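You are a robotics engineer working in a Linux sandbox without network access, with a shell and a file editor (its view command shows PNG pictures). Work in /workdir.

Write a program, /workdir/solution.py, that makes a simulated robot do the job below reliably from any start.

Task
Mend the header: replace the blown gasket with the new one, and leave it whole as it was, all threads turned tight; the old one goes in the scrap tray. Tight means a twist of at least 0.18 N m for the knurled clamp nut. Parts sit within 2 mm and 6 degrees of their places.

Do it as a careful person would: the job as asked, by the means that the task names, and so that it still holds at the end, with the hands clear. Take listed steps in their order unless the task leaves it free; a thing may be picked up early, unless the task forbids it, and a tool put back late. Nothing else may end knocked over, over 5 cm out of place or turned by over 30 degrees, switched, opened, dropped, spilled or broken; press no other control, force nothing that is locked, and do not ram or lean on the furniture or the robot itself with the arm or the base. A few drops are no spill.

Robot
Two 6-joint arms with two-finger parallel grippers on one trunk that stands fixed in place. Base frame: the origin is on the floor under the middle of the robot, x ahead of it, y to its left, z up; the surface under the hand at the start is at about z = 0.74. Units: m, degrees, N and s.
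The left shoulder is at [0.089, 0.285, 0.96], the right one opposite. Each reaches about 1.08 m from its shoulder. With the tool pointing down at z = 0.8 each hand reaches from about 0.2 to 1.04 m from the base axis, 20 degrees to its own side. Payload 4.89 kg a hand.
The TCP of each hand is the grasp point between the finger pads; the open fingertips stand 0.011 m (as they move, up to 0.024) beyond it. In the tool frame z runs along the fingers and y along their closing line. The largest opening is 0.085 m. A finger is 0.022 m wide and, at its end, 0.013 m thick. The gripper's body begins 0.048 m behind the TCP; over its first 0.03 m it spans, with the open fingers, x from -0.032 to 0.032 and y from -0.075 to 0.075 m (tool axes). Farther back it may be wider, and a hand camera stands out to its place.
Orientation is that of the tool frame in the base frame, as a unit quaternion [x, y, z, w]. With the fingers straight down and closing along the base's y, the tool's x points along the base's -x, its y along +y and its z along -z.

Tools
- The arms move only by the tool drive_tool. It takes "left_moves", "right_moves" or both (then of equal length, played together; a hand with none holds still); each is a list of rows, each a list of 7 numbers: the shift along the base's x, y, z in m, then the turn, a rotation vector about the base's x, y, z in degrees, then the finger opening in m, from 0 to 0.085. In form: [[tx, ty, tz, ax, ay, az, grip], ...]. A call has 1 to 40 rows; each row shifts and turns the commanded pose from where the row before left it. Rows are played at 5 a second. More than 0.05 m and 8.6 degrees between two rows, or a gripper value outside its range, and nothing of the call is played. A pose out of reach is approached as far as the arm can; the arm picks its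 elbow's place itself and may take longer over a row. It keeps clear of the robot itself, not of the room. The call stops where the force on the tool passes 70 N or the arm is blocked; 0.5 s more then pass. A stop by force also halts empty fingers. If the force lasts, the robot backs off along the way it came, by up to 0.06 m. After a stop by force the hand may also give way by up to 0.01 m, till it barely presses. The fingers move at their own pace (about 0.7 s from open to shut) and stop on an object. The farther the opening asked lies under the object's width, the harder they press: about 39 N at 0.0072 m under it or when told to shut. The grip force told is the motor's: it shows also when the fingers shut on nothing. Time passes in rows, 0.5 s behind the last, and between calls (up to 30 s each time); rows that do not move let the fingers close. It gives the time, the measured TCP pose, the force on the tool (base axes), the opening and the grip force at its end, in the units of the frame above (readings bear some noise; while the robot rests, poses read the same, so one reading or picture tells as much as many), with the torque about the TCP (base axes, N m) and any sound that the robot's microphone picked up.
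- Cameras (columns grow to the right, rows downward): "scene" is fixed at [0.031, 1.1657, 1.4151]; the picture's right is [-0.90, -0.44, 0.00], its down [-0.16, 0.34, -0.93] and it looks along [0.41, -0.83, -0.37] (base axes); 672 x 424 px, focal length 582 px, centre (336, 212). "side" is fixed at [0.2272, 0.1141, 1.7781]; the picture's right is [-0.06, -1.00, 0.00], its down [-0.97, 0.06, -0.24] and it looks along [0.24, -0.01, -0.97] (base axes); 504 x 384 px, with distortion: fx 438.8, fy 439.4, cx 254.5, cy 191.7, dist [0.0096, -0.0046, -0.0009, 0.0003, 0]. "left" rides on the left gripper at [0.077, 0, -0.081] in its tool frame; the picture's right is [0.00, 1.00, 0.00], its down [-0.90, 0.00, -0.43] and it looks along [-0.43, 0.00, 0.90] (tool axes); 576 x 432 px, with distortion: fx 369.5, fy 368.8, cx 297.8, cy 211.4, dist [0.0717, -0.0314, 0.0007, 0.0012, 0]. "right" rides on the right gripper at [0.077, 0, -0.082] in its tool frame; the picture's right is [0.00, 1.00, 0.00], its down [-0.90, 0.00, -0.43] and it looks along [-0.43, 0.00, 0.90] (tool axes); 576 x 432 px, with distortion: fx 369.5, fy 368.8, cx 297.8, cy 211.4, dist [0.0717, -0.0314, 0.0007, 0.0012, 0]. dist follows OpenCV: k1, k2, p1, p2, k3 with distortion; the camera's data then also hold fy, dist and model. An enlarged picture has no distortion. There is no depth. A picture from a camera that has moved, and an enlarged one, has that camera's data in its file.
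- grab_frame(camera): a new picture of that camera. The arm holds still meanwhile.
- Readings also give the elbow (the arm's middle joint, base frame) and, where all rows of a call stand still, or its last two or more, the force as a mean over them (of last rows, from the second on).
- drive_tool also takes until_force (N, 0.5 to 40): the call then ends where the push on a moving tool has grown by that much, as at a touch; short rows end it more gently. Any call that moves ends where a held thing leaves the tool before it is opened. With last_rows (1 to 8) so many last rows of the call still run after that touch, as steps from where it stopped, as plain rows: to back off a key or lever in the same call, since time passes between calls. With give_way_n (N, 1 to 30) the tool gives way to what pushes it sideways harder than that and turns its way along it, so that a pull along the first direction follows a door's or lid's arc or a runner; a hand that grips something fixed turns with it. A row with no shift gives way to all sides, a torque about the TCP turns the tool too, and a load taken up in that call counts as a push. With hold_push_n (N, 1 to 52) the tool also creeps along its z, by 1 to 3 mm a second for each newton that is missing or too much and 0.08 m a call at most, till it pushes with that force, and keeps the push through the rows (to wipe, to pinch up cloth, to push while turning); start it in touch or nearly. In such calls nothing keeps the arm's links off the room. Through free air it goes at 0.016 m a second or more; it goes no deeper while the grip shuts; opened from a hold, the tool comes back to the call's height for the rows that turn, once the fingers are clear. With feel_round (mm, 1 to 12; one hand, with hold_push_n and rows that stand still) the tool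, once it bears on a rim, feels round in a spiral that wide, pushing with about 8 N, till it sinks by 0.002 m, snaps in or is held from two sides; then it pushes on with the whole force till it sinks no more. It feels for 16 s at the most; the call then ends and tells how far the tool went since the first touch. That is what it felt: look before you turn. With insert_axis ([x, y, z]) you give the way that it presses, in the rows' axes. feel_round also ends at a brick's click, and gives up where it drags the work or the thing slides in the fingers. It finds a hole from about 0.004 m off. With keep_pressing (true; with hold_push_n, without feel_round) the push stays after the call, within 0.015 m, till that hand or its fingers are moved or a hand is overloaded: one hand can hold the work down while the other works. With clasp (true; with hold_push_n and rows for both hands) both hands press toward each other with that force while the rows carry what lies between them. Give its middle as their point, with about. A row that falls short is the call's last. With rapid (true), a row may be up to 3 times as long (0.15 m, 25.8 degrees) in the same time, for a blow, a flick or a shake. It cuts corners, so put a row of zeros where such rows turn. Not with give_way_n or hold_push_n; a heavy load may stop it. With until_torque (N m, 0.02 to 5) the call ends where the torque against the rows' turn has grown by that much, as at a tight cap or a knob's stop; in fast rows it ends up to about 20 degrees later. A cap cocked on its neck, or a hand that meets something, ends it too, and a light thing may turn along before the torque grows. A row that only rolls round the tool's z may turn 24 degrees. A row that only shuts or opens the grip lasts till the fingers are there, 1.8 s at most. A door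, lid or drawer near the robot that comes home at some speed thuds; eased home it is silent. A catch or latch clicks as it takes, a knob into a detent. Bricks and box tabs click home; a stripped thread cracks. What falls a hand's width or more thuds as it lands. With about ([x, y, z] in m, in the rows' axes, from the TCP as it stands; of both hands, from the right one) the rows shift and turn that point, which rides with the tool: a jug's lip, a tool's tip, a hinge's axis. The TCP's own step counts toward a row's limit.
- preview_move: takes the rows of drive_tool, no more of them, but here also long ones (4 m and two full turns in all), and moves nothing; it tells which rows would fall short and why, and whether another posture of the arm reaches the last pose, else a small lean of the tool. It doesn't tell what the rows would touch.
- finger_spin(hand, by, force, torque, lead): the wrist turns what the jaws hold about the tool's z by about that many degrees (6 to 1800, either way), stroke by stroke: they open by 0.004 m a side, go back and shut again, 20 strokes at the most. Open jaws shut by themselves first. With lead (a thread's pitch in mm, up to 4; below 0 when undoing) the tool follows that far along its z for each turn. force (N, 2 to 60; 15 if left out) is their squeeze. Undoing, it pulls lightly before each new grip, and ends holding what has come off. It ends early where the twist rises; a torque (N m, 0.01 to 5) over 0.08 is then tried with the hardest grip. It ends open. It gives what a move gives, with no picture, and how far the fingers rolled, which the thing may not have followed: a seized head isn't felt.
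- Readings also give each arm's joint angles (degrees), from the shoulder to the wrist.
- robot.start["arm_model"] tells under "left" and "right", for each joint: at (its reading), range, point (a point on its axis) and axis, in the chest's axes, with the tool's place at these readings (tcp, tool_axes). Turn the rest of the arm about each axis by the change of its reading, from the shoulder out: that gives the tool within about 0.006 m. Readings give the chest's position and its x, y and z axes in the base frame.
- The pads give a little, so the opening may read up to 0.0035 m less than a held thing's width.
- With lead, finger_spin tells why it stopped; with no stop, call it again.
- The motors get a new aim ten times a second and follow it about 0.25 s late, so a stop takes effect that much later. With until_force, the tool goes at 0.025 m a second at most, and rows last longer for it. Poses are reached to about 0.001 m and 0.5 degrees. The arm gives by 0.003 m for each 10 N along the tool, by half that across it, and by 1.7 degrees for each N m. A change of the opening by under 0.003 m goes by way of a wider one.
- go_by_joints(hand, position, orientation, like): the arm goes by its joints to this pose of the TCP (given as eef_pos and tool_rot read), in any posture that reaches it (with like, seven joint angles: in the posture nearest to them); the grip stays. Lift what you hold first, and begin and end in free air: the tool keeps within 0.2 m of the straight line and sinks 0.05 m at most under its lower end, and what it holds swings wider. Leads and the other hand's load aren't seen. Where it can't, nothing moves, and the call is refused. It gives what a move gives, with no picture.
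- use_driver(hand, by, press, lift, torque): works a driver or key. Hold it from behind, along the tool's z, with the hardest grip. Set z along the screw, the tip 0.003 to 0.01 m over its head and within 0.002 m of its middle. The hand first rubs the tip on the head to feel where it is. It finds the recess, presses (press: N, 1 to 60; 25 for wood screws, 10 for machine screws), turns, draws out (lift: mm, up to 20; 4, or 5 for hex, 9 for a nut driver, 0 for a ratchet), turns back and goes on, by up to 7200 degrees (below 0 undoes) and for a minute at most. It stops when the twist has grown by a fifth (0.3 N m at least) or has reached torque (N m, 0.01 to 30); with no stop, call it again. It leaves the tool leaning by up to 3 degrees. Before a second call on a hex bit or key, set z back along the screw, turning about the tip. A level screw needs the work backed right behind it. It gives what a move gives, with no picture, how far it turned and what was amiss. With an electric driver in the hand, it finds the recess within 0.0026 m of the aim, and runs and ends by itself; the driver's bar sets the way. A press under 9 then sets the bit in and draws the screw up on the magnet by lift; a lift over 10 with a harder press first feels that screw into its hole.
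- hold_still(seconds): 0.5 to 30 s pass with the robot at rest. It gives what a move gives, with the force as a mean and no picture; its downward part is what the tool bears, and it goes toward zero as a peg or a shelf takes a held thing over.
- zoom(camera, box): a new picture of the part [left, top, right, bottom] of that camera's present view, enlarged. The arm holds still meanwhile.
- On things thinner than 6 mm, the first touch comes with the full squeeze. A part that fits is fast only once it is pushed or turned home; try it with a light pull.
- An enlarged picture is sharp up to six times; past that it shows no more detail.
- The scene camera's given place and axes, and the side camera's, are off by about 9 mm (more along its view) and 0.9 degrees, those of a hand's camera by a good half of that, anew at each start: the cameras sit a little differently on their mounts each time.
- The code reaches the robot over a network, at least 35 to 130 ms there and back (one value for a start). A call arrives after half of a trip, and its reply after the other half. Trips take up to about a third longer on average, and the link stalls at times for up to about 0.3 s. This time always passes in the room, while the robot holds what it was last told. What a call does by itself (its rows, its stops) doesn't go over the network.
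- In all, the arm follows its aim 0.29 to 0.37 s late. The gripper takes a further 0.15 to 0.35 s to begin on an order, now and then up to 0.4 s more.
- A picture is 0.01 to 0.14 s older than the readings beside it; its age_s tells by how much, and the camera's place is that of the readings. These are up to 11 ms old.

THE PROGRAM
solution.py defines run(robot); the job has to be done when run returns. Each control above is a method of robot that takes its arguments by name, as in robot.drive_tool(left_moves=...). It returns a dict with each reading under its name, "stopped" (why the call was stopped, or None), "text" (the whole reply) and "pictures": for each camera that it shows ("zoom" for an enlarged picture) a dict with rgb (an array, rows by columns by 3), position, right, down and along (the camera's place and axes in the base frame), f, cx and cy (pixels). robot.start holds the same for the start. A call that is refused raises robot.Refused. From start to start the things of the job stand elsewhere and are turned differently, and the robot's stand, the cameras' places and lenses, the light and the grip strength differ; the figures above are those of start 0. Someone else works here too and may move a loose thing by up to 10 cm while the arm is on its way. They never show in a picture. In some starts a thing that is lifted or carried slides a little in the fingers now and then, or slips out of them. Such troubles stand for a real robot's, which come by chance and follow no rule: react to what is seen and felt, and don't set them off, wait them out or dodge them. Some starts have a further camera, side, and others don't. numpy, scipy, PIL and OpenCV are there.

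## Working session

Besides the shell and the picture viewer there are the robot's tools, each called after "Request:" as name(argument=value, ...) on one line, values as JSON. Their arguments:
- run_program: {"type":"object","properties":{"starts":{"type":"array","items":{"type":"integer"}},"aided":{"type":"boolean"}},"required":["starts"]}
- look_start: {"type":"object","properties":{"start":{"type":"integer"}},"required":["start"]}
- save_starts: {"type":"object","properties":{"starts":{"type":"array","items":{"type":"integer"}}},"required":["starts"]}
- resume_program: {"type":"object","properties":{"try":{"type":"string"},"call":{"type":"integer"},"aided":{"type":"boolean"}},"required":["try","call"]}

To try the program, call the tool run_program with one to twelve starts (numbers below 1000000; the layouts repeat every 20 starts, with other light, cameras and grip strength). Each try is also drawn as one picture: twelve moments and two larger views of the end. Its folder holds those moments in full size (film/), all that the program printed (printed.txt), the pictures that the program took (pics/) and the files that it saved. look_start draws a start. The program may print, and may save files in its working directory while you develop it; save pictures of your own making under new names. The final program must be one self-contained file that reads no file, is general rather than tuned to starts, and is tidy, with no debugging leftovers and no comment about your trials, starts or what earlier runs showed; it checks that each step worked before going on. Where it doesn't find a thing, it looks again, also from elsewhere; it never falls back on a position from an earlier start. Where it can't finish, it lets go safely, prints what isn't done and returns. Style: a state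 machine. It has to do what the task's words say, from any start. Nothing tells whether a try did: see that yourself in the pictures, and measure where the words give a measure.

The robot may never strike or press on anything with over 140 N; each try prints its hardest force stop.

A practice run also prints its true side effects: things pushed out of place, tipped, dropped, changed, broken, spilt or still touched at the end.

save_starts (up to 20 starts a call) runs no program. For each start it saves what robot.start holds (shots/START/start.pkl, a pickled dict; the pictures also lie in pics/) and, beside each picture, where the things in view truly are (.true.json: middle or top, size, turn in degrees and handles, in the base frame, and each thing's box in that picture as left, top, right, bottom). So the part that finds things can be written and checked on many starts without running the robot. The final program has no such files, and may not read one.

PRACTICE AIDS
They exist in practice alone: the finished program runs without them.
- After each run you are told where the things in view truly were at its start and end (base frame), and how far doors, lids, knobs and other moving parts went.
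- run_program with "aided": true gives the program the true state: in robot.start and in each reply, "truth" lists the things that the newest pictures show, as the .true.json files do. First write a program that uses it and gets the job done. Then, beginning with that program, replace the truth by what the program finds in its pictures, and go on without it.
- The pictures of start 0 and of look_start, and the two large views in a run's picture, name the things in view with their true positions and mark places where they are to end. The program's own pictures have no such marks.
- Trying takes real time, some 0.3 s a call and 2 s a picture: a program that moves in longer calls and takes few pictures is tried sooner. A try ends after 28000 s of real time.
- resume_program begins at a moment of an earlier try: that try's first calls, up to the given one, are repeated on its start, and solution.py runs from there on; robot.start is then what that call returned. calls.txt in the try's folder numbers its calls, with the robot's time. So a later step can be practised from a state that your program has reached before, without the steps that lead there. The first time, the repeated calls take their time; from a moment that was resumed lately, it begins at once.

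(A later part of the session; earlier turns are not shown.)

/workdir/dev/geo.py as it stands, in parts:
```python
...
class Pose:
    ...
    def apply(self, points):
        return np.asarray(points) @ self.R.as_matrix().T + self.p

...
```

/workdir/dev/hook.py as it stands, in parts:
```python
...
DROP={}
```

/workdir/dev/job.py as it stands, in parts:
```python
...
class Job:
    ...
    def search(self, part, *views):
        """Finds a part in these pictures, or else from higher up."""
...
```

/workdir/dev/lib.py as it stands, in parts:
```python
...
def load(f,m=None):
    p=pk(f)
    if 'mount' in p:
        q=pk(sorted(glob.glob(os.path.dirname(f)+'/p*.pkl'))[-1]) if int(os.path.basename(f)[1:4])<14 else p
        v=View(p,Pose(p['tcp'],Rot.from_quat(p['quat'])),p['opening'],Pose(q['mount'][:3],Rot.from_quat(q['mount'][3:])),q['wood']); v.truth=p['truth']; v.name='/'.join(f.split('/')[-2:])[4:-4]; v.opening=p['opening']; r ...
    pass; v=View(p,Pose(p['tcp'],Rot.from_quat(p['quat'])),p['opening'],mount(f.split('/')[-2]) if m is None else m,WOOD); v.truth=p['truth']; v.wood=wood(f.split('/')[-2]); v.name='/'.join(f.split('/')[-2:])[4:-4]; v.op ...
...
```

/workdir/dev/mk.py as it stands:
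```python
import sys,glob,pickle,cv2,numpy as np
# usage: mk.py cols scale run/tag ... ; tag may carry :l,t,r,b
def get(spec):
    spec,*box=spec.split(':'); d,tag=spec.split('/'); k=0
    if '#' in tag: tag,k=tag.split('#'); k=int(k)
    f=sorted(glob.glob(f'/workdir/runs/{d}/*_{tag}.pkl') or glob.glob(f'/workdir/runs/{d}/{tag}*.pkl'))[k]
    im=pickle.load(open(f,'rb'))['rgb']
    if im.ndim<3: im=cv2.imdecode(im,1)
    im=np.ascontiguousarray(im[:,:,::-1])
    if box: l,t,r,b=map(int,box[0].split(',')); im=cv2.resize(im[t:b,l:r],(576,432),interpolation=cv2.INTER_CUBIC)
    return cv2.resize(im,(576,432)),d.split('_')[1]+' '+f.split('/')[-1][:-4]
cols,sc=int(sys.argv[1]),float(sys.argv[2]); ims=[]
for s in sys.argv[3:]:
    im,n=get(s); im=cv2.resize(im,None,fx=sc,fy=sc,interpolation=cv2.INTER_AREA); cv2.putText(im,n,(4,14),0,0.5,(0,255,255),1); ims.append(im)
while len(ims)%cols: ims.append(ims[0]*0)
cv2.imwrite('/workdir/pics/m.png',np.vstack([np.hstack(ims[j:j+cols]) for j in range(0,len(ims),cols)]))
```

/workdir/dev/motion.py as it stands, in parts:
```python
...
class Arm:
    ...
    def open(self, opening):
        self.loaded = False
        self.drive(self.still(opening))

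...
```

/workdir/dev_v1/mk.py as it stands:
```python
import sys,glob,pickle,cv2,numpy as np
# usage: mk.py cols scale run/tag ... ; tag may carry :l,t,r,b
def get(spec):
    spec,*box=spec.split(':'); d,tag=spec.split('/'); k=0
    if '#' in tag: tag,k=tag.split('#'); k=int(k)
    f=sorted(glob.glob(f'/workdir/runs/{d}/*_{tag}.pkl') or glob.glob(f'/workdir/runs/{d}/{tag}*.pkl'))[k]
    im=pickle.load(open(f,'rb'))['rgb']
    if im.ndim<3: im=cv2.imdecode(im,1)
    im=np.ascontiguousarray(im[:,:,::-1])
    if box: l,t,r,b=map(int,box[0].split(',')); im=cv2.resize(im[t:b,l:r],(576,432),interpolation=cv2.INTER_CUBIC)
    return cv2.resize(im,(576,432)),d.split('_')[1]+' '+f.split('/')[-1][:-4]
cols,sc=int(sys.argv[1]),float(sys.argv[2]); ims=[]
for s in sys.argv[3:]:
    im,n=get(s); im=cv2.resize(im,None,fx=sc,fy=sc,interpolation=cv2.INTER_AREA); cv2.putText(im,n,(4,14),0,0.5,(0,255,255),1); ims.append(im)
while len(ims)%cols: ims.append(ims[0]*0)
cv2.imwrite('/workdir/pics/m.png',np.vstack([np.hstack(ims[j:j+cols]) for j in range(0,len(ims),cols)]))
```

Request:
run_program(starts=[18,26,27,28,29,30,31,33,34,35,36,37], aided=true)

```text
start 18: the program ran to its end; ended at 482 s after 188 calls; force stops 0; side effects: none; picture: runs/024_start18/film.png
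truly, at the start (base frame, m): new gasket middle [0.44, 0.024, 0.759], turned -101.0 degrees; header casting middle [0.456, 0.175, 0.788], turned -90.0 degrees; clamp yoke middle [0.427, 0.175, 0.798], turned -90.0 degrees; knurled clamp nut middle [0.427, 0.21, 0.823], turned -90.0 degrees; knurled clamp nut middle [0.427, 0.14, 0.823], turned -90.0 degrees; blown gasket middle [0.427, 0.175, 0.771], turned -90.0 degrees; scrap tray top [0.316, 0.001, 0.744], turned -83.0 degrees; wet header leaflet middle [0.625, 0.103, 0.873], turned -92.0 degrees; gasket rest middle [0.44, 0.024, 0.749], turned -101.0 degrees; scrap tray middle [0.316, 0.001, 0.751], turned -83.0 degrees; whistle lever middle [0.333, -0.209, 0.764], turned -90.0 degrees
truly, at the end (base frame, m): new gasket middle [0.44, 0.024, 0.759], turned -101.0 degrees; header casting middle [0.456, 0.175, 0.788], turned -90.0 degrees; clamp yoke middle [0.427, 0.175, 0.798], turned -90.0 degrees; knurled clamp nut middle [0.237, 0.285, 0.753], turned 30.0 degrees; knurled clamp nut middle [0.326, 0.105, 0.748], turned 35.0 degrees; blown gasket middle [0.427, 0.175, 0.771], turned -90.0 degrees; scrap tray top [0.316, 0.001, 0.744], turned -83.0 degrees; scrap tray middle [0.316, 0.001, 0.751], turned -83.0 degrees; gasket rest middle [0.44, 0.024, 0.749], turned -101.0 degrees; whistle bell middle [0.333, -0.435, 0.773], turned -90.0 degrees; whistle leaflet middle [0.631, -0.335, 0.873], turned -90.0 degrees; spacer sleeve middle [0.333, -0.37, 0.771], turned -90.0 degrees; wet header leaflet middle [0.625, 0.103, 0.873], turned -92.0 degrees; valve bonnet middle [0.263, -0.385, 0.768], turned -90.0 degrees; acorn nut middle [0.339, -0.313, 0.763], turned -90.0 degrees; whistle parts board middle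 [0.299, -0.335, 0.753], turned -90.0 degrees
Stopped: the hand cannot reach where it must for the second nut. Not done: second nut to the bench, yoke to the bench, casting to the bench, old gasket to the tray, new gasket to the header, casting to the header, yoke to the header, first nut to the header, second nut to the header.
t 482 {'find': 12, 'drop': 2, 'recover': 2, 'turn_up': 4, 'back_off': 1}

start 26: the program ran to its end; ended at 1114 s after 261 calls; force stops 0; side effects: none; picture: runs/024_start26/film.png
truly, at the start (base frame, m): new gasket middle [0.562, -0.013, 0.759], turned -97.0 degrees; header casting middle [0.606, 0.175, 0.788], turned -90.0 degrees; clamp yoke middle [0.577, 0.175, 0.798], turned -90.0 degrees; knurled clamp nut middle [0.577, 0.21, 0.823], turned -90.0 degrees; knurled clamp nut middle [0.577, 0.14, 0.823], turned -90.0 degrees; blown gasket middle [0.577, 0.175, 0.771], turned -90.0 degrees; scrap tray top [0.458, 0.053, 0.744], turned -91.0 degrees; gasket rest middle [0.562, -0.013, 0.749], turned -97.0 degrees; whistle lever middle [0.483, -0.209, 0.764], turned -90.0 degrees; valve spring middle [0.413, -0.16, 0.759], turned -90.0 degrees; scrap tray middle [0.458, 0.053, 0.751], turned -91.0 degrees; steel ball middle [0.413, -0.21, 0.761], turned -90.0 degrees; wet header leaflet middle [0.778, 0.103, 0.873], turned -90.0 degrees; valve plunger middle [0.413, -0.265, 0.763], turned -90.0 degrees; acorn nut middle [0.489, -0.313, 0.763], turned -90.0 degrees; pivot pin middle [0.41, -0.32, 0.761], turned -90.0 degrees
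truly, at the end (base frame, m): new gasket middle [0.562, -0.013, 0.759], turned -97.0 degrees; header casting middle [0.471, 0.173, 0.784], turned -91.0 degrees; clamp yoke middle [0.587, 0.041, 0.757], turned 133.0 degrees; knurled clamp nut middle [0.426, 0.256, 0.748], turned 72.0 degrees; knurled clamp nut middle [0.595, 0.055, 0.748], turned 31.0 degrees; blown gasket middle [0.577, 0.175, 0.771], turned -90.0 degrees; scrap tray top [0.458, 0.053, 0.744], turned -91.0 degrees; scrap tray middle [0.458, 0.053, 0.751], turned -91.0 degrees; whistle bell middle [0.483, -0.435, 0.773], turned -90.0 degrees; wet header leaflet middle [0.778, 0.103, 0.873], turned -90.0 degrees; copper washer middle [0.413, -0.45, 0.759], turned -90.0 degrees; gasket rest middle [0.562, -0.013, 0.749], turned -97.0 degrees; valve bonnet middle [0.413, -0.385, 0.768], turned -90.0 degrees; spacer sleeve middle [0.483, -0.37, 0.771], turned -90.0 degrees; pivot pin middle [0.41, -0.32, 0.761], turned -90.0 degrees; whistle parts board middle [0.449, -0.335, 0.753], turned -90.0 degrees
Stopped: the casting does not get to the bench. Not done: casting to the bench, old gasket to the tray, new gasket to the header, casting to the header, yoke to the header, first nut to the header, second nut to the header.
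t 1114 {'find': 31, 'drop': 4, 'recover': 4, 'turn_up': 1, 'back_off': 0}

start 27: the program ran to its end; ended at 745 s after 203 calls; force stops 0; side effects: none; picture: runs/024_start27/film.png
truly, at the start (base frame, m): new gasket middle [0.536, -0.179, 0.759], turned -98.0 degrees; header casting middle [0.556, 0.025, 0.788], turned -90.0 degrees; clamp yoke middle [0.527, 0.025, 0.798], turned -90.0 degrees; knurled clamp nut middle [0.527, 0.06, 0.823], turned -90.0 degrees; knurled clamp nut middle [0.527, -0.01, 0.823], turned -90.0 degrees; blown gasket middle [0.527, 0.025, 0.771], turned -90.0 degrees; scrap tray top [0.393, -0.168, 0.744], turned -72.0 degrees; whistle leaflet middle [0.731, -0.485, 0.873], turned -90.0 degrees; whistle lever middle [0.433, -0.359, 0.764], turned -90.0 degrees; acorn nut middle [0.439, -0.463, 0.763], turned -90.0 degrees; spacer sleeve middle [0.433, -0.52, 0.771], turned -90.0 degrees; wet header leaflet middle [0.731, -0.045, 0.873], turned -90.0 degrees; gasket rest middle [0.536, -0.179, 0.749], turned -98.0 degrees; whistle bell middle [0.433, -0.585, 0.773], turned -90.0 degrees; whistle parts board middle [0.399, -0.485, 0.753], turned -90.0 degrees; valve plunger middle [0.363, -0.415, 0.763], turned -90.0 degrees
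truly, at the end (base frame, m): new gasket middle [0.536, -0.179, 0.759], turned -98.0 degrees; header casting middle [0.556, 0.025, 0.788], turned -90.0 degrees; clamp yoke middle [0.527, 0.025, 0.798], turned -90.0 degrees; knurled clamp nut middle [0.527, -0.01, 0.83], turned 85.0 degrees; knurled clamp nut middle [0.427, -0.044, 0.748], turned 73.0 degrees; blown gasket middle [0.527, 0.025, 0.771], turned -90.0 degrees; scrap tray top [0.393, -0.168, 0.744], turned -72.0 degrees; acorn nut middle [0.439, -0.463, 0.763], turned -90.0 degrees; spacer sleeve middle [0.433, -0.52, 0.771], turned -90.0 degrees; valve plunger middle [0.363, -0.415, 0.763], turned -90.0 degrees; whistle parts board middle [0.399, -0.485, 0.753], turned -90.0 degrees; pivot pin middle [0.361, -0.47, 0.761], turned -90.0 degrees; valve bonnet middle [0.363, -0.535, 0.768], turned -90.0 degrees; whistle lever middle [0.433, -0.358, 0.763], turned -90.0 degrees; whistle bell middle [0.433, -0.585, 0.773], turned -90.0 degrees; steel ball middle [0.363, -0.36, 0.761], turned -90.0 degrees
Stopped: the second nut does not get to the bench. Not done: second nut to the bench, yoke to the bench, casting to the bench, old gasket to the tray, new gasket to the header, casting to the header, yoke to the header, first nut to the header, second nut to the header.
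t 745 {'find': 26, 'drop': 1, 'recover': 1, 'turn_up': 0, 'back_off': 0}

start 28: the program ran to its end; ended at 748 s after 307 calls; force stops 0; side effects: none; picture: runs/024_start28/film.png
truly, at the start (base frame, m): new gasket middle [0.566, -0.106, 0.759], turned -99.0 degrees; header casting middle [0.556, 0.075, 0.788], turned -90.0 degrees; clamp yoke middle [0.527, 0.075, 0.798], turned -90.0 degrees; knurled clamp nut middle [0.527, 0.11, 0.823], turned -90.0 degrees; knurled clamp nut middle [0.527, 0.04, 0.823], turned -90.0 degrees; blown gasket middle [0.527, 0.075, 0.771], turned -90.0 degrees; scrap tray top [0.417, -0.077, 0.744], turned -81.0 degrees; whistle leaflet middle [0.731, -0.435, 0.873], turned -90.0 degrees; wet header leaflet middle [0.731, 0.005, 0.873], turned -90.0 degrees; gasket rest middle [0.566, -0.106, 0.749], turned -99.0 degrees; whistle lever middle [0.433, -0.309, 0.764], turned -90.0 degrees; acorn nut middle [0.439, -0.413, 0.763], turned -90.0 degrees; valve spring middle [0.363, -0.26, 0.759], turned -90.0 degrees; scrap tray middle [0.417, -0.077, 0.751], turned -81.0 degrees; steel ball middle [0.363, -0.31, 0.761], turned -90.0 degrees; valve plunger middle [0.363, -0.365, 0.763], turned -90.0 degrees
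truly, at the end (base frame, m): new gasket middle [0.547, -0.063, 0.747], turned -132.0 degrees; header casting middle [0.356, 0.065, 0.756], turned 45.0 degrees; clamp yoke middle [0.397, 0.137, 0.757], turned 40.0 degrees; knurled clamp nut middle [0.546, -0.194, 0.748], turned 39.0 degrees; knurled clamp nut middle [0.497, -0.065, 0.748], turned -17.0 degrees; blown gasket middle [0.416, -0.074, 0.745], turned -83.0 degrees; scrap tray top [0.417, -0.077, 0.744], turned -81.0 degrees; gasket rest middle [0.57, -0.12, 0.749], turned -100.0 degrees; scrap tray middle [0.417, -0.077, 0.751], turned -81.0 degrees; wet header leaflet middle [0.731, 0.005, 0.873], turned -90.0 degrees; whistle lever middle [0.433, -0.309, 0.764], turned -90.0 degrees; valve spring middle [0.363, -0.26, 0.759], turned -90.0 degrees; whistle bell middle [0.433, -0.535, 0.773], turned -90.0 degrees; steel ball middle [0.363, -0.31, 0.761], turned -90.0 degrees; spacer sleeve middle [0.433, -0.47, 0.771], turned -90.0 degrees; valve bonnet middle [0.363, -0.485, 0.768], turned -90.0 degrees
Stopped: the new gasket does not get to the header. Not done: new gasket to the header, casting to the header, yoke to the header, first nut to the header, second nut to the header.
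t 748 {'find': 36, 'drop': 2, 'recover': 3, 'turn_up': 0, 'back_off': 0}

start 29: the program ran to its end; ended at 625 s after 272 calls; force stops 1, the hardest at 70 N; side effects: wh blown was dropped, not set down; picture: runs/024_start29/film.png
truly, at the start (base frame, m): new gasket middle [0.398, -0.135, 0.759], turned -84.0 degrees; header casting middle [0.456, 0.075, 0.788], turned -90.0 degrees; clamp yoke middle [0.427, 0.075, 0.798], turned -90.0 degrees; knurled clamp nut middle [0.427, 0.11, 0.823], turned -90.0 degrees; knurled clamp nut middle [0.427, 0.04, 0.823], turned -90.0 degrees; blown gasket middle [0.427, 0.075, 0.771], turned -90.0 degrees; scrap tray top [0.285, -0.011, 0.744], turned -85.0 degrees; wet header leaflet middle [0.631, 0.005, 0.873], turned -90.0 degrees; gasket rest middle [0.398, -0.135, 0.749], turned -84.0 degrees; whistle leaflet middle [0.631, -0.435, 0.873], turned -90.0 degrees; whistle lever middle [0.333, -0.309, 0.764], turned -90.0 degrees
truly, at the end (base frame, m): new gasket middle [0.398, -0.135, 0.759], turned -84.0 degrees; header casting middle [0.26, 0.134, 0.756], turned 45.0 degrees; clamp yoke middle [0.44, -0.055, 0.757], turned 0.0 degrees; knurled clamp nut middle [0.36, 0.114, 0.748], turned 94.0 degrees; knurled clamp nut middle [0.327, -0.136, 0.748], turned -16.0 degrees; blown gasket middle [0.36, 0.034, 0.741], turned -87.0 degrees; scrap tray top [0.289, -0.01, 0.744], turned -87.0 degrees; scrap tray middle [0.289, -0.01, 0.751], turned -87.0 degrees; gasket rest middle [0.398, -0.135, 0.749], turned -84.0 degrees; wet header leaflet middle [0.631, 0.005, 0.873], turned -90.0 degrees; whistle leaflet middle [0.631, -0.435, 0.873], turned -90.0 degrees; whistle bell middle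 [0.333, -0.535, 0.773], turned -90.0 degrees; spacer sleeve middle [0.333, -0.47, 0.771], turned -90.0 degrees; whistle lever middle [0.333, -0.309, 0.764], turned -90.0 degrees; acorn nut middle [0.339, -0.413, 0.763], turned -90.0 degrees; valve bonnet middle [0.263, -0.485, 0.768], turned -90.0 degrees
Stopped: the old gasket does not get to the tray. Not done: old gasket to the tray, new gasket to the header, casting to the header, yoke to the header, first nut to the header, second nut to the header.
t 624 {'find': 32, 'drop': 2, 'recover': 2, 'turn_up': 0, 'back_off': 1}

start 30: the program ran to its end; ended at 318 s after 118 calls; force stops 0; side effects: none; picture: runs/024_start30/film.png
truly, at the start (base frame, m): new gasket middle [0.51, 0.022, 0.759], turned -104.0 degrees; header casting middle [0.556, 0.175, 0.788], turned -90.0 degrees; clamp yoke middle [0.527, 0.175, 0.798], turned -90.0 degrees; knurled clamp nut middle [0.527, 0.21, 0.823], turned -90.0 degrees; knurled clamp nut middle [0.527, 0.14, 0.823], turned -90.0 degrees; blown gasket middle [0.527, 0.175, 0.771], turned -90.0 degrees; scrap tray top [0.376, 0.004, 0.744], turned -86.0 degrees; wet header leaflet middle [0.732, 0.103, 0.873], turned -91.0 degrees; whistle lever middle [0.433, -0.209, 0.764], turned -90.0 degrees; gasket rest middle [0.51, 0.022, 0.749], turned -104.0 degrees; valve spring middle [0.363, -0.16, 0.759], turned -90.0 degrees; whistle leaflet middle [0.731, -0.335, 0.873], turned -90.0 degrees; steel ball middle [0.363, -0.21, 0.761], turned -90.0 degrees; valve plunger middle [0.363, -0.265, 0.763], turned -90.0 degrees; scrap tray middle [0.376, 0.004, 0.751], turned -86.0 degrees; acorn nut middle [0.439, -0.313, 0.763], turned -90.0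 degrees
truly, at the end (base frame, m): new gasket middle [0.51, 0.022, 0.759], turned -104.0 degrees; header casting middle [0.556, 0.175, 0.788], turned -90.0 degrees; clamp yoke middle [0.527, 0.175, 0.798], turned -90.0 degrees; knurled clamp nut middle [0.41, 0.117, 0.748], turned -34.0 degrees; knurled clamp nut middle [0.386, 0.245, 0.748], turned 73.0 degrees; blown gasket middle [0.527, 0.176, 0.771], turned -90.0 degrees; scrap tray top [0.375, 0.002, 0.744], turned -86.0 degrees; scrap tray middle [0.375, 0.002, 0.751], turned -86.0 degrees; gasket rest middle [0.51, 0.022, 0.749], turned -104.0 degrees; valve spring middle [0.363, -0.16, 0.759], turned -90.0 degrees; wet header leaflet middle [0.732, 0.103, 0.873], turned -91.0 degrees; whistle bell middle [0.433, -0.435, 0.773], turned -90.0 degrees; whistle lever middle [0.433, -0.209, 0.764], turned -90.0 degrees; steel ball middle [0.363, -0.21, 0.761], turned -90.0 degrees; spacer sleeve middle [0.433, -0.37, 0.771], turned -90.0 degrees; copper washer middle [0.363, -0.45, 0.759], turned -90.0 degrees
Stopped: there is no room on the bench for the second nut. Not done: second nut to the bench, yoke to the bench, casting to the bench, old gasket to the tray, new gasket to the header, casting to the header, yoke to the header, first nut to the header, second nut to the header.
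t 318 {'find': 5, 'drop': 0, 'recover': 1, 'turn_up': 1, 'back_off': 0}

start 31: the program ran to its end; ended at 477 s after 129 calls; force stops 0; side effects: wh nut0 is still touched; picture: runs/024_start31/film.png
truly, at the start (base frame, m): new gasket middle [0.449, -0.091, 0.759], turned -95.0 degrees; header casting middle [0.456, 0.075, 0.788], turned -90.0 degrees; clamp yoke middle [0.427, 0.075, 0.798], turned -90.0 degrees; knurled clamp nut middle [0.427, 0.11, 0.823], turned -90.0 degrees; knurled clamp nut middle [0.427, 0.04, 0.823], turned -90.0 degrees; blown gasket middle [0.427, 0.075, 0.771], turned -90.0 degrees; scrap tray top [0.29, -0.123, 0.744], turned -55.0 degrees; wet header leaflet middle [0.631, 0.005, 0.873], turned -90.0 degrees; whistle leaflet middle [0.631, -0.435, 0.873], turned -90.0 degrees; gasket rest middle [0.449, -0.091, 0.749], turned -95.0 degrees; whistle lever middle [0.333, -0.309, 0.764], turned -90.0 degrees
truly, at the end (base frame, m): new gasket middle [0.449, -0.091, 0.759], turned -95.0 degrees; header casting middle [0.456, 0.075, 0.788], turned -90.0 degrees; clamp yoke middle [0.427, 0.075, 0.798], turned -90.0 degrees; knurled clamp nut middle [0.138, 0.083, 0.057], turned 22.0 degrees; knurled clamp nut middle [0.392, 0.031, 0.76], turned 105.0 degrees; blown gasket middle [0.427, 0.075, 0.771], turned -90.0 degrees; scrap tray top [0.29, -0.123, 0.744], turned -55.0 degrees; valve bonnet middle [0.263, -0.485, 0.768], turned -90.0 degrees; pivot pin middle [0.26, -0.42, 0.761], turned -90.0 degrees; copper washer middle [0.263, -0.55, 0.759], turned -90.0 degrees; spacer sleeve middle [0.333, -0.47, 0.771], turned -90.0 degrees; whistle bell middle [0.333, -0.535, 0.773], turned -90.0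 degrees; whistle parts board middle [0.299, -0.435, 0.753], turned -90.0 degrees; valve plunger middle [0.263, -0.365, 0.763], turned -90.0 degrees; acorn nut middle [0.339, -0.413, 0.763], turned -90.0 degrees; steel ball middle [0.263, -0.31, 0.761], turned -90.0 degrees
Stopped: the hand cannot reach where it must for the second nut. Not done: second nut to the bench, yoke to the bench, casting to the bench, old gasket to the tray, new gasket to the header, casting to the header, yoke to the header, first nut to the header, second nut to the header.
t 477 {'find': 10, 'drop': 2, 'recover': 2, 'turn_up': 0, 'back_off': 0}

start 33: the program ran to its end; ended at 448 s after 180 calls; force stops 0; side effects: none; picture: runs/024_start33/film.png
truly, at the start (base frame, m): new gasket middle [0.465, -0.073, 0.759], turned -74.0 degrees; header casting middle [0.456, 0.075, 0.788], turned -90.0 degrees; clamp yoke middle [0.427, 0.075, 0.798], turned -90.0 degrees; knurled clamp nut middle [0.427, 0.11, 0.823], turned -90.0 degrees; knurled clamp nut middle [0.427, 0.04, 0.823], turned -90.0 degrees; blown gasket middle [0.427, 0.075, 0.771], turned -90.0 degrees; scrap tray top [0.326, -0.123, 0.744], turned -86.0 degrees; whistle leaflet middle [0.631, -0.435, 0.873], turned -90.0 degrees; wet header leaflet middle [0.633, 0.005, 0.873], turned -89.0 degrees; gasket rest middle [0.465, -0.073, 0.749], turned -74.0 degrees; whistle lever middle [0.333, -0.309, 0.764], turned -90.0 degrees; acorn nut middle [0.339, -0.413, 0.763], turned -90.0 degrees; scrap tray middle [0.326, -0.123, 0.751], turned -86.0 degrees; spacer sleeve middle [0.333, -0.47, 0.771], turned -90.0 degrees; valve plunger middle [0.263, -0.365, 0.763], turned -90.0 degrees;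 whistle parts board middle [0.299, -0.435, 0.753], turned -90.0 degrees
truly, at the end (base frame, m): new gasket middle [0.417, -0.259, 0.741], turned 70.0 degrees; header casting middle [0.456, 0.075, 0.788], turned -90.0 degrees; clamp yoke middle [0.449, -0.277, 0.758], turned 22.0 degrees; knurled clamp nut middle [0.286, 0.146, 0.748], turned 54.0 degrees; knurled clamp nut middle [0.327, 0.005, 0.748], turned 72.0 degrees; blown gasket middle [0.427, 0.075, 0.771], turned -90.0 degrees; scrap tray top [0.326, -0.123, 0.744], turned -86.0 degrees; whistle lever middle [0.333, -0.309, 0.764], turned -90.0 degrees; whistle leaflet middle [0.631, -0.435, 0.873], turned -90.0 degrees; acorn nut middle [0.339, -0.413, 0.763], turned -90.0 degrees; valve spring middle [0.263, -0.26, 0.759], turned -90.0 degrees; scrap tray middle [0.326, -0.123, 0.751], turned -86.0 degrees; valve plunger middle [0.263, -0.365, 0.763], turned -90.0 degrees; gasket rest middle [0.431, -0.05, 0.749], turned -100.0 degrees; spacer sleeve middle [0.333, -0.47, 0.771], turned -90.0 degrees; whistle parts board middle [0.299, -0.435, 0.753], turned -90.0 degrees
Stopped: there is no room on the bench for the yoke. Not done: yoke to the bench, casting to the bench, old gasket to the tray, new gasket to the header, casting to the header, yoke to the header, first nut to the header, second nut to the header.
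t 448 {'find': 13, 'drop': 1, 'recover': 2, 'turn_up': 2, 'back_off': 0}

start 34: the program ran to its end; ended at 422 s after 180 calls; force stops 4, the hardest at 84 N; side effects: none; picture: runs/024_start34/film.png
truly, at the start (base frame, m): new gasket middle [0.505, -0.076, 0.759], turned -86.0 degrees; header casting middle [0.506, 0.125, 0.788], turned -90.0 degrees; clamp yoke middle [0.477, 0.125, 0.798], turned -90.0 degrees; knurled clamp nut middle [0.477, 0.16, 0.823], turned -90.0 degrees; knurled clamp nut middle [0.477, 0.09, 0.823], turned -90.0 degrees; blown gasket middle [0.477, 0.125, 0.771], turned -90.0 degrees; scrap tray top [0.348, 0.022, 0.744], turned -91.0 degrees; wet header leaflet middle [0.67, 0.054, 0.873], turned -91.0 degrees; gasket rest middle [0.505, -0.076, 0.749], turned -86.0 degrees; whistle leaflet middle [0.681, -0.385, 0.873], turned -90.0 degrees; whistle lever middle [0.383, -0.259, 0.764], turned -90.0 degrees; valve spring middle [0.313, -0.21, 0.759], turned -90.0 degrees; scrap tray middle [0.348, 0.022, 0.751], turned -91.0 degrees; acorn nut middle [0.389, -0.363, 0.763], turned -90.0 degrees; steel ball middle [0.313, -0.26, 0.761], turned -90.0 degrees
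truly, at the end (base frame, m): new gasket middle [0.505, -0.076, 0.759], turned -86.0 degrees; header casting middle [0.507, 0.126, 0.788], turned -90.0 degrees; clamp yoke middle [0.469, 0.089, 0.763], turned -31.0 degrees; knurled clamp nut middle [0.477, 0.005, 0.748], turned 41.0 degrees; knurled clamp nut middle [0.326, 0.146, 0.748], turned 56.0 degrees; blown gasket middle [0.477, 0.125, 0.771], turned -90.0 degrees; scrap tray top [0.34, 0.02, 0.744], turned -85.0 degrees; wet header leaflet middle [0.67, 0.054, 0.873], turned -91.0 degrees; gasket rest middle [0.505, -0.076, 0.749], turned -86.0 degrees; scrap tray middle [0.34, 0.02, 0.751], turned -85.0 degrees; whistle bell middle [0.383, -0.485, 0.773], turned -90.0 degrees; spacer sleeve middle [0.383, -0.42, 0.771], turned -90.0 degrees; valve spring middle [0.313, -0.21, 0.759], turned -90.0 degrees; valve bonnet middle [0.313, -0.435, 0.768], turned -90.0 degrees; copper washer middle [0.313, -0.5, 0.759], turned -90.0 degrees; whistle lever middle [0.383, -0.259, 0.764], turned -90.0 degrees
Stopped: a move was stopped (stopped in row 4 (left hand): the force on the tool passed its limit at 79 N (the readings are from after the stop); the commanded pose is now the measured one). Not done: yoke to the bench, casting to the bench, old gasket to the tray, new gasket to the header, casting to the header, yoke to the header, first nut to the header, second nut to the header.
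t 422 {'find': 15, 'drop': 2, 'recover': 2, 'turn_up': 1, 'back_off': 3}

start 35: the program ran to its end; ended at 293 s after 100 calls; force stops 0; side effects: none; picture: runs/024_start35/film.png
truly, at the start (base frame, m): new gasket middle [0.432, -0.13, 0.759], turned -113.0 degrees; header casting middle [0.456, 0.075, 0.788], turned -90.0 degrees; clamp yoke middle [0.427, 0.075, 0.798], turned -90.0 degrees; knurled clamp nut middle [0.427, 0.11, 0.823], turned -90.0 degrees; knurled clamp nut middle [0.427, 0.04, 0.823], turned -90.0 degrees; blown gasket middle [0.427, 0.075, 0.771], turned -90.0 degrees; scrap tray top [0.291, -0.052, 0.744], turned -107.0 degrees; wet header leaflet middle [0.631, 0.005, 0.873], turned -90.0 degrees; gasket rest middle [0.432, -0.13, 0.749], turned -113.0 degrees; whistle leaflet middle [0.631, -0.435, 0.873], turned -90.0 degrees; whistle lever middle [0.333, -0.309, 0.764], turned -90.0 degrees; scrap tray middle [0.291, -0.052, 0.751], turned -107.0 degrees; valve spring middle [0.263, -0.26, 0.759], turned -90.0 degrees; steel ball middle [0.263, -0.31, 0.761], turned -90.0 degrees; acorn nut middle [0.339, -0.413, 0.763], turned -90.0 degrees
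truly, at the end (base frame, m): new gasket middle [0.432, -0.13, 0.759], turned -113.0 degrees; header casting middle [0.456, 0.075, 0.788], turned -90.0 degrees; clamp yoke middle [0.427, 0.075, 0.798], turned -90.0 degrees; knurled clamp nut middle [0.428, 0.087, 0.823], turned 88.0 degrees; knurled clamp nut middle [0.286, 0.155, 0.748], turned 73.0 degrees; blown gasket middle [0.427, 0.075, 0.771], turned -90.0 degrees; scrap tray top [0.291, -0.052, 0.744], turned -107.0 degrees; spacer sleeve middle [0.333, -0.47, 0.771], turned -90.0 degrees; acorn nut middle [0.339, -0.413, 0.763], turned -90.0 degrees; whistle parts board middle [0.299, -0.435, 0.753], turned -90.0 degrees; valve plunger middle [0.263, -0.365, 0.763], turned -90.0 degrees; pivot pin middle [0.26, -0.42, 0.761], turned -90.0 degrees; valve bonnet middle [0.263, -0.485, 0.768], turned -90.0 degrees; whistle bell middle [0.333, -0.535, 0.773], turned -90.0 degrees; whistle lever middle [0.333, -0.309, 0.764], turned -90.0 degrees; steel ball middle [0.263, -0.31, 0.761], turned -90.0 degrees
Stopped: the hand cannot reach where it must for the second nut. Not done: second nut to the bench, yoke to the bench, casting to the bench, old gasket to the tray, new gasket to the header, casting to the header, yoke to the header, first nut to the header, second nut to the header.
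t 293 {'find': 5, 'drop': 1, 'recover': 1, 'turn_up': 0, 'back_off': 0}

start 36: the program ran to its end; ended at 1085 s after 229 calls; force stops 0; side effects: none; picture: runs/024_start36/film.png
truly, at the start (base frame, m): new gasket middle [0.578, -0.118, 0.759], turned -100.0 degrees; header casting middle [0.556, 0.025, 0.788], turned -90.0 degrees; clamp yoke middle [0.527, 0.025, 0.798], turned -90.0 degrees; knurled clamp nut middle [0.527, 0.06, 0.823], turned -90.0 degrees; knurled clamp nut middle [0.527, -0.01, 0.823], turned -90.0 degrees; blown gasket middle [0.527, 0.025, 0.771], turned -90.0 degrees; scrap tray top [0.41, -0.117, 0.744], turned -113.0 degrees; whistle leaflet middle [0.731, -0.485, 0.873], turned -90.0 degrees; wet header leaflet middle [0.731, -0.045, 0.873], turned -90.0 degrees; gasket rest middle [0.578, -0.118, 0.749], turned -100.0 degrees; whistle lever middle [0.433, -0.359, 0.764], turned -90.0 degrees; acorn nut middle [0.439, -0.463, 0.763], turned -90.0 degrees; valve spring middle [0.363, -0.31, 0.759], turned -90.0 degrees; scrap tray middle [0.41, -0.117, 0.751], turned -113.0 degrees; steel ball middle [0.363, -0.36, 0.761], turned -90.0 degrees; valve plunger middle [0.363, -0.415, 0.763], turned -90.0 degrees
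truly, at the end (base frame, m): new gasket middle [0.578, -0.118, 0.759], turned -100.0 degrees; header casting middle [0.425, 0.012, 0.784], turned -79.0 degrees; clamp yoke middle [0.506, -0.101, 0.757], turned -93.0 degrees; knurled clamp nut middle [0.546, -0.274, 0.748], turned 43.0 degrees; knurled clamp nut middle [0.452, 0.151, 0.748], turned 69.0 degrees; blown gasket middle [0.527, 0.024, 0.771], turned -90.0 degrees; scrap tray top [0.41, -0.117, 0.744], turned -113.0 degrees; spacer sleeve middle [0.433, -0.52, 0.771], turned -90.0 degrees; whistle bell middle [0.433, -0.585, 0.773], turned -90.0 degrees; scrap tray middle [0.41, -0.117, 0.751], turned -113.0 degrees; acorn nut middle [0.439, -0.463, 0.763], turned -90.0 degrees; wet header leaflet middle [0.731, -0.045, 0.873], turned -90.0 degrees; gasket rest middle [0.578, -0.118, 0.749], turned -100.0 degrees; valve bonnet middle [0.363, -0.535, 0.768], turned -90.0 degrees; valve plunger middle [0.363, -0.415, 0.763], turned -90.0 degrees; pivot pin middle [0.36, -0.47, 0.761], turned -90.0 degrees
Stopped: the casting does not get to the bench. Not done: casting to the bench, old gasket to the tray, new gasket to the header, casting to the header, yoke to the header, first nut to the header, second nut to the header.
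t 1085 {'find': 30, 'drop': 2, 'recover': 2, 'turn_up': 1, 'back_off': 0}

start 37: the program ran to its end; ended at 934 s after 408 calls; force stops 0; side effects: none; picture: runs/024_start37/film.png
truly, at the start (base frame, m): new gasket middle [0.514, -0.087, 0.759], turned -80.0 degrees; header casting middle [0.556, 0.125, 0.788], turned -90.0 degrees; clamp yoke middle [0.527, 0.125, 0.798], turned -90.0 degrees; knurled clamp nut middle [0.527, 0.16, 0.823], turned -90.0 degrees; knurled clamp nut middle [0.527, 0.09, 0.823], turned -90.0 degrees; blown gasket middle [0.527, 0.125, 0.771], turned -90.0 degrees; scrap tray top [0.389, -0.048, 0.744], turned -103.0 degrees; gasket rest middle [0.514, -0.087, 0.749], turned -80.0 degrees; wet header leaflet middle [0.729, 0.054, 0.873], turned -91.0 degrees; whistle lever middle [0.433, -0.259, 0.764], turned -90.0 degrees; scrap tray middle [0.389, -0.048, 0.751], turned -103.0 degrees; valve spring middle [0.363, -0.21, 0.759], turned -90.0 degrees; steel ball middle [0.363, -0.26, 0.761], turned -90.0 degrees; valve plunger middle [0.363, -0.315, 0.763], turned -90.0 degrees; whistle leaflet middle [0.731, -0.385, 0.873], turned -90.0 degrees; acorn nut middle [0.439, -0.363, 0.763], turned -90.0 degrees
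truly, at the end (base frame, m): new gasket middle [0.607, 0.144, 0.741], turned -104.0 degrees; header casting middle [0.428, 0.156, 0.756], turned -45.0 degrees; clamp yoke middle [0.565, -0.018, 0.757], turned -169.0 degrees; knurled clamp nut middle [0.518, -0.244, 0.748], turned -169.0 degrees; knurled clamp nut middle [0.428, 0.054, 0.748], turned 39.0 degrees; blown gasket middle [0.391, -0.046, 0.745], turned -101.0 degrees; scrap tray top [0.389, -0.048, 0.744], turned -103.0 degrees; wet header leaflet middle [0.735, 0.053, 0.873], turned -91.0 degrees; gasket rest middle [0.514, -0.087, 0.749], turned -80.0 degrees; whistle bell middle [0.433, -0.485, 0.773], turned -90.0 degrees; scrap tray middle [0.389, -0.048, 0.751], turned -103.0 degrees; spacer sleeve middle [0.433, -0.42, 0.771], turned -90.0 degrees; valve bonnet middle [0.363, -0.435, 0.768], turned -90.0 degrees; copper washer middle [0.363, -0.5, 0.759], turned -90.0 degrees; acorn nut middle [0.439, -0.363, 0.763], turned -90.0 degrees; pivot pin middle [0.36, -0.37, 0.761], turned -90.0 degrees
Stopped: the new gasket does not get to the header. Not done: new gasket to the header, casting to the header, yoke to the header, first nut to the header, second nut to the header.
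t 934 {'find': 38, 'drop': 4, 'recover': 4, 'turn_up': 3, 'back_off': 0}
```

```bash
cd /workdir/dev; cat > tr.py <<'EOF'
# tr.py RUN [n lines] [from time]: compact trace from the last DROP/RECOVER on
import sys,re,glob
run=sys.argv[1]; n=int(sys.argv[2]) if len(sys.argv)>2 else 20
L=[l.rstrip() for l in open(f'/workdir/runs/{run}/trace.txt')]
t0=float(sys.argv[3]) if len(sys.argv)>3 else max([float(l.split()[0]) for l in L if 'RECOVER' in l] or [0])
out=[]; pic=''
for l in L:
    if float(l.split()[0])<t0 or '  fit' in l: continue
    if '  pic' in l: pic=l.split()[-1][:4]; continue
    l=re.sub(r'\s+',' ',l); w=l.split()
    if w[2].isupper() and w[2] not in('DROP','SOUND'):
        out.append([w[0]+' '+w[2]]); continue
    l=' '.join(w[2:]).replace('the force on the tool changed by as much as was asked; the c','touch')
    l=re.sub(r'^(search) [a-z ]+? at',pic+r' \1',l); l=re.sub(r'^hold',pic+' hold',l); l=re.sub(r'(?<=\d)\.\d?(?=[ \]])','',l) if not l.startswith(('stop','DROP')) else re.sub(r'\] \[.*\]',']',l)[:90]
    (out[-1] if out else out).append(l) if out else None
print('==',run)
for o in out[:n]: print(' | '.join(o))
EOF
for s in 18 30 31 35; do python3 tr.py 024_start$s 16; done; python3 tr.py 024_start27 6
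```

```text
== 024_start18
293 RECOVER | p022 search [301 257 755] yaw 119 tilt 179 err [ 0 -0 -0] -0 tilt 180
297 FIND | p023 search [301 257 755] yaw 120 tilt 179 err [ 0 -0 -0] 0 tilt 180
302 GRASP
313 LIFT | p025 hold True [-0 -0 15] at [300 257 879] yaw 120 tilt 178 err [-0 0 -1] 0 tilt 180
320 TURN_UP
347 FIND | p026 search [296 255 755] yaw 119 tilt 178 err [-0 0 -0] -0 tilt 180
349 GRASP
358 LIFT | p028 hold True [-0 0 16] at [297 254 879] yaw 119 tilt 178 err [-0 -0 -0] -0 tilt 180
365 TURN_UP
392 FIND | p029 search [296 256 755] yaw 120 tilt 178 err [ 0 0 -0] 0 tilt 180
394 GRASP
403 FIND | p030 search [297 256 755] yaw 120 tilt 178 err [ 0 0 -0] 0 tilt 180
407 GRASP
413 FIND | p031 search [296 256 755] yaw 120 tilt 178 err [-0 0 -0] 0 tilt 180
418 GRASP
424 FIND
== 024_start30
253 RECOVER | p018 search [410 116 755] yaw -30 tilt 179 err [ 0 -0 -0] -0 tilt 180
256 FIND | p019 search [410 116 755] yaw -29 tilt 179 err [ 0 -0 -0] 0 tilt 180
268 GRASP
277 FIND | p021 search [410 116 755] yaw -30 tilt 179 err [ 0 -0 -0] -0 tilt 180
282 GRASP
292 LIFT | p023 hold True [-0 0 10] at [410 115 881 ] yaw -30 tilt 177 err [-0 -0 -0 ] -0 tilt 180
299 TURN_UP | stop [0.4128, 0.1122, 0.7661] touch
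== 024_start31
260 RECOVER | p021 search [ 480 -347 753] yaw -57 tilt 90 err [ 81 -383 -6] 0 tilt 0
291 FIND | p024 search [ 482 -348 753] yaw -54 tilt 90 err [ 84 -383 -6] 0 tilt 0
329 FIND | p027 search [ 482 -349 753] yaw -54 tilt 90 err [ 84 -385 -6] 0 tilt 0
364 FIND | p030 search [ 347 -415 747 ] yaw -139 tilt 49 err [ -50 -446 -7] -0 tilt 0
400 FIND | p031 search [ 347 -415 747 ] yaw -137 tilt 50 err [ -50 -444 -7] -0 tilt 0
424 GRASP | stop [0.3403, -0.4127, 0.7725] touch
441 FIND | p033 search [ 239 -496 747 ] yaw 172 tilt 50 err [-149 -522 -7] 0 tilt 0
450 FIND | p034 search [ 345 -631 747 ] yaw 171 tilt 49 err [ -50 -667 -7] -0 tilt 0
465 FIND
== 024_start35
249 RECOVER | p020 search [ 347 -422 752 ] yaw -129 tilt 89 err [ -87 -504 -71 ] -0 tilt 0
264 FIND | p021 search [ 350 -643 745] yaw -72 tilt 50 err [ -84 -730 -71] -0 tilt 0
279 FIND
== 024_start27
249 RECOVER | p019 search [558 -12 739] yaw -90 tilt 0 err [ 31 -2 -82] -0 tilt 0
258 FIND | p020 search [453 78 745] yaw -87 tilt 50 err [ 26 116 2] 0 tilt 0
266 FIND | p023 search [ 446 -468 745] yaw -116 tilt 49 err [ 14 -421 2] -0 tilt 0
284 FIND | p024 search [ 448 -467 745] yaw -118 tilt 49 err [ 15 -420 2] -0 tilt 0
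298 GRASP | stop [0.435, -0.4583, 0.7748] touch
315 FIND | p025 search [ 447 -467 745] yaw -117 tilt 49 err [ 15 -420 2] 0 tilt 0
```

```bash
cd /workdir/runs; for r in 021_* 022_* 023_* 024_*; do python3 - $r <<'EOF'
import sys,re
L=[l for l in open(sys.argv[1]+'/trace.txt') if '  fit' not in l and '  pic' not in l]
for i,l in enumerate(L):
    if 'held thing left' in l and not any('DROP' in x for x in L[i-1:i+2]):
        st=[x for x in L[:i] if x.split()[2].isupper()][-1].split(); nx=[x for x in L[i:] if 'search' in x or 'FIND' in x][:1]
        print(sys.argv[1],l.split()[0],st[2:5],re.search(r'\[.*?\]',l)[0],'->',re.sub(r'.*(at \[.*?\]).*tilt (\S+)$',r'\1 \2',nx[0].strip()) if nx else '')
EOF
done; cd ../dev; for s in 26 36; do python3 tr.py 024_start$s 9; done;  for s in 28 29 37; do python3 tr.py 024_start$s 9; done
```

```text
022_start18 418 ['LIFT', 'casting', 'the'] [0.2902, 0.1761, 0.8886] -> 
022_start32 139 ['LIFT', 'first', 'nut'] [0.8773, 0.0908, 0.8901] -> at [877.1  90.  823.2] 0
022_start32 298 ['LIFT', 'yoke', 'the'] [0.8772, 0.1243, 0.8651] -> at [877.  124.8 781.6] 0
023_start18 147 ['LIFT', 'first', 'nut'] [0.426, 0.1397, 0.8827] -> at [428.5 139.4 824. ] 0
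023_start28 148 ['LIFT', 'first', 'nut'] [0.527, 0.0404, 0.8901] -> at [527.3  39.8 821.6] 0
024_start28 282 ['LIFT', 'yoke', 'the'] [0.5266, 0.0745, 0.8568] -> at [526.7  75.  781.6] 0
024_start30 253 ['LAY_DOWN', 'second', 'nut'] [0.4522, 0.1311, 0.8896] -> at [410.3 116.6 755.8] 180
024_start33 275 ['LAY_DOWN', 'yoke', 'the'] [0.4437, -0.1417, 0.8894] -> at [486.9 -74.3 749.9] 83
== 024_start26
358 RECOVER | p035 search [460 176 771] yaw -74 tilt 179 err [-0 0 -1 ] 0 tilt 180
361 FIND | p036 search [461 176 771] yaw -75 tilt 179 err [ 0 0 -1] 0 tilt 180
377 GRASP
387 LIFT | p038 hold False [-44 -0 -0] at [460 176 891] yaw -74 tilt 179 err [10 2 20 ] 0 tilt 123
394 TURN_UP | stop [0.4567, 0.1845, 0.8209] touch
417 FIND | p040 search [494 178 761] yaw -91 tilt 105 err [ 0 -0 0] -0 tilt 105
434 FIND | p042 search [494 178 761] yaw -91 tilt 105 err [0 0 0] -0 tilt 105
463 FIND | p044 search [494 178 761] yaw -91 tilt 105 err [-0 0 0] -0 tilt 105
500 FIND | p046 search [494 177 761] yaw -91 tilt 105 err [-0 -0 0] -0 tilt 105
== 024_start36
310 RECOVER | p029 search [378 34 770] yaw -131 tilt 179 err [ 0 -0 -1] -0 tilt 180
312 FIND | p030 search [379 33 770] yaw -131 tilt 179 err [ 0 -1 -1] -0 tilt 180
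327 GRASP
334 LIFT | p032 hold False [-45 0 -1] at [379 34 890] yaw -131 tilt 179 err [ 8 -7 19] 0 tilt 124
341 TURN_UP | stop [0.4063, 0.0181, 0.8197] touch
364 FIND | p034 search [447 22 760] yaw -78 tilt 105 err [ 0 -0 -0] 0 tilt 105
384 FIND | p036 search [447 21 760] yaw -78 tilt 105 err [ 0 -0 -0] 0 tilt 105
419 FIND | p038 search [447 22 760] yaw -78 tilt 105 err [-0 0 -0] 0 tilt 105
446 FIND | p040 search [447 22 760] yaw -78 tilt 105 err [-0 0 -0] 0 tilt 105
== 024_start28
445 RECOVER | p043 search [541 -52 739] yaw -127 tilt 0 err [-0 -0 -6] 0 tilt 15
448 FIND | p044 search [542 -51 740] yaw -128 tilt 0 err [ 0 0 -5] -0 tilt 15
453 GRASP | stop [0.5413, -0.0513, 0.7673] touch
458 FIND | p045 search [541 -53 740] yaw -127 tilt 1 err [-0 -0 -5] 0 tilt 15
466 GRASP | stop [0.541, -0.0539, 0.7753] touch
473 FIND | p046 search [541 -54 741 ] yaw -127 tilt 1 err [-0 -1 -5 ] 0 tilt 15
477 GRASP | stop [0.5408, -0.0547, 0.7677] touch
483 FIND | p047 search [543 -53 740] yaw -129 tilt 1 err [ 1 0 -5] -0 tilt 15
491 GRASP | stop [0.5418, -0.0538, 0.7674] touch
== 024_start29
384 RECOVER | p034 search [360 33 739] yaw -87 tilt 0 err [ 0 -1 -0] -0 tilt 0
386 FIND | p035 search [359 33 739] yaw -86 tilt 0 err [-0 -0 -0] 0 tilt 0
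393 GRASP | stop [0.3625, 0.0321, 0.8054] touch
396 FIND | p036 search [360 34 739] yaw -87 tilt 0 err [ 0 0 -0] 0 tilt 0
404 GRASP | stop [0.3645, 0.0333, 0.813] the force on the tool passed its limit at 70 N (the readings
407 BACK_OFF
408 FIND | p037 search [360 34 739] yaw -86 tilt 0 err [ 0 0 -0] 0 tilt 0
411 GRASP | stop [0.3596, 0.0342, 0.8045] touch
415 FIND | p038 search [360 33 739] yaw -86 tilt 0 err [ 0 -0 -0] 0 tilt 0
== 024_start37
679 RECOVER | p070 search [606 143 739] yaw -104 tilt 0 err [-0 -0 -0] -0 tilt 180
682 FIND | p071 search [606 143 740 ] yaw -104 tilt 0 err [-0 -0 -0 ] -0 tilt 180
687 GRASP | stop [0.6064, 0.1395, 0.7834] touch
691 FIND | p072 search [606 143 739] yaw -104 tilt 0 err [-0 -0 -0] -0 tilt 180
700 GRASP | stop [0.6079, 0.1388, 0.7848] touch
705 FIND | p073 search [606 143 739] yaw -104 tilt 0 err [-0 -0 -0] -0 tilt 180
709 GRASP | stop [0.6077, 0.1386, 0.7819] touch
715 FIND | p074 search [606 143 739] yaw -104 tilt 0 err [-0 -0 -0] -0 tilt 180
724 GRASP | stop [0.6094, 0.1451, 0.7841] touch
```

```bash
cd /workdir/dev; python3 tr.py 024_start33 14 270 | cut -c1-150; python3 tr.py 024_start34 9 | cut -c1-150; python3 - <<'EOF'
import json,numpy as np
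from scipy.spatial.transform import Rotation as R
for e in json.load(open('../runs/024_start18/log.json')):
    if e['t']>392 and e['t']<430: r=R.from_quat(e['quat']); print(e['t'],e['state'],e['pos'],np.round(r.apply([0,0,1]),2),(e['stopped'] or '')[-60:])
EOF
python3 mk.py 3 0.7 024_start26/p039 024_start36/p033 024_start29/p035 024_start37/p071 024_start28/p045 024_start34/p040
```

```text
== 024_start33
271 LAY_DOWN | stop [0.4437, -0.1417, 0.8894] the held thing left the tool; the commanded pose is now the
275 RECOVER | p023 search [486 -74 749] yaw -171 tilt 84 err [0 0 0] -0 tilt 83
278 FIND | p024 search [486 -75 749] yaw -171 tilt 84 err [ 0 -0 0] 0 tilt 83
283 GRASP | stop [0.4537, -0.09, 0.7771] touch
288 FIND | p025 search [486 -75 749] yaw -170 tilt 84 err [ 0 -0 0] 0 tilt 83
291 GRASP | stop [0.4535, -0.0905, 0.7769] touch
296 FIND | p026 search [486 -74 749] yaw -171 tilt 84 err [ 0 -0 0] 0 tilt 83
300 GRASP | stop [0.454, -0.0895, 0.7773] touch
304 FIND | p027 search [486 -74 749] yaw -171 tilt 83 err [ 0 -0 0] -0 tilt 83
312 GRASP | stop [0.4541, -0.0843, 0.7803] touch
317 FIND | p028 search [486 -74 749] yaw -171 tilt 84 err [-0 -0 0] -0 tilt 83
325 GRASP | stop [0.4536, -0.0886, 0.7773] touch
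330 FIND | p029 search [486 -74 749] yaw -171 tilt 83 err [ 0 -0 0] -0 tilt 83
334 GRASP | stop [0.4531, -0.0814, 0.7725] touch
== 024_start34
316 RECOVER | p027 search [479 104 760 ] yaw -31 tilt 85 err [ 1 1 -1] -0 tilt 83
318 FIND | p028 search [478 102 761 ] yaw -31 tilt 84 err [ 0 -0 -0] -0 tilt 83
327 GRASP | stop [0.4414, 0.1111, 0.8078] touch
330 FIND | p029 search [477 102 761] yaw -31 tilt 84 err [-0 -0 0] -0 tilt 83
334 GRASP | stop [0.5059, 0.0755, 0.8535] the force on the tool passed its limit at 82 N (the readings
336 BACK_OFF
337 FIND | p030 search [478 102 761] yaw -31 tilt 84 err [ 0 -1 -0] -0 tilt 83
340 GRASP | stop [0.4413, 0.1114, 0.8149] touch
343 FIND | p031 search [477 102 761] yaw -31 tilt 85 err [0 0 0] -0 tilt 84
392.2 turn_up [0.2965, 0.2511, 0.8939] [ 0.    0.31 -0.95] 
394.1 find [0.2964, 0.2511, 0.8939] [ 0.    0.31 -0.95] 
399.7 grasp [0.2967, 0.2507, 0.8105] [ 0.    0.31 -0.95] 
402.6 grasp [0.297, 0.2507, 0.7713] [ 0.    0.31 -0.95] 
405.5 find [0.2964, 0.251, 0.8951] [ 0.    0.31 -0.95] 
407.3 find [0.2992, 0.2516, 0.8952] [-0.16  0.27 -0.95] 
409.8 grasp [0.3001, 0.2511, 0.8098] [-0.16  0.27 -0.95] 
412.7 grasp [0.2994, 0.2522, 0.7715] [-0.16  0.27 -0.95] 
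415.6 find [0.2985, 0.2515, 0.8955] [-0.15  0.27 -0.95] 
418.3 find [0.2945, 0.252, 0.8948] [ 0.15  0.27 -0.95] 
420.9 grasp [0.2948, 0.2518, 0.8107] [ 0.15  0.27 -0.95] 
423.8 grasp [0.2949, 0.2516, 0.7716] [ 0.15  0.27 -0.95] 
426.7 find [0.294, 0.2524, 0.8951] [ 0.15  0.27 -0.95] 
429.2 find [0.2959, 0.2548, 0.8951] [ 0.31 -0.   -0.95] Traceback (most recent call last):
  File "/workdir/dev/mk.py", line 14, in <module>
    im,n=get(s); im=cv2.resize(im,None,fx=sc,fy=sc,interpolation=cv2.INTER_AREA); cv2.putText(im,n,(4,14),0,0.5,(0,255,255),1); ims.append(im)
         ~~~^^^
  File "/workdir/dev/mk.py", line 6, in get
    f=sorted(glob.glob(f'/workdir/runs/{d}/*_{tag}.pkl') or glob.glob(f'/workdir/runs/{d}/{tag}*.pkl'))[k]
      ~~~~~~~~~~~~~~~~~~~~~~~~~~~~~~~~~~~~~~~~~~~~~~~~~~~~~~~~~~~~~~~~~~~~~~~~~~~~~~~~~~~~~~~~~~~~~~~~~^^^
IndexError: list index out of range
```

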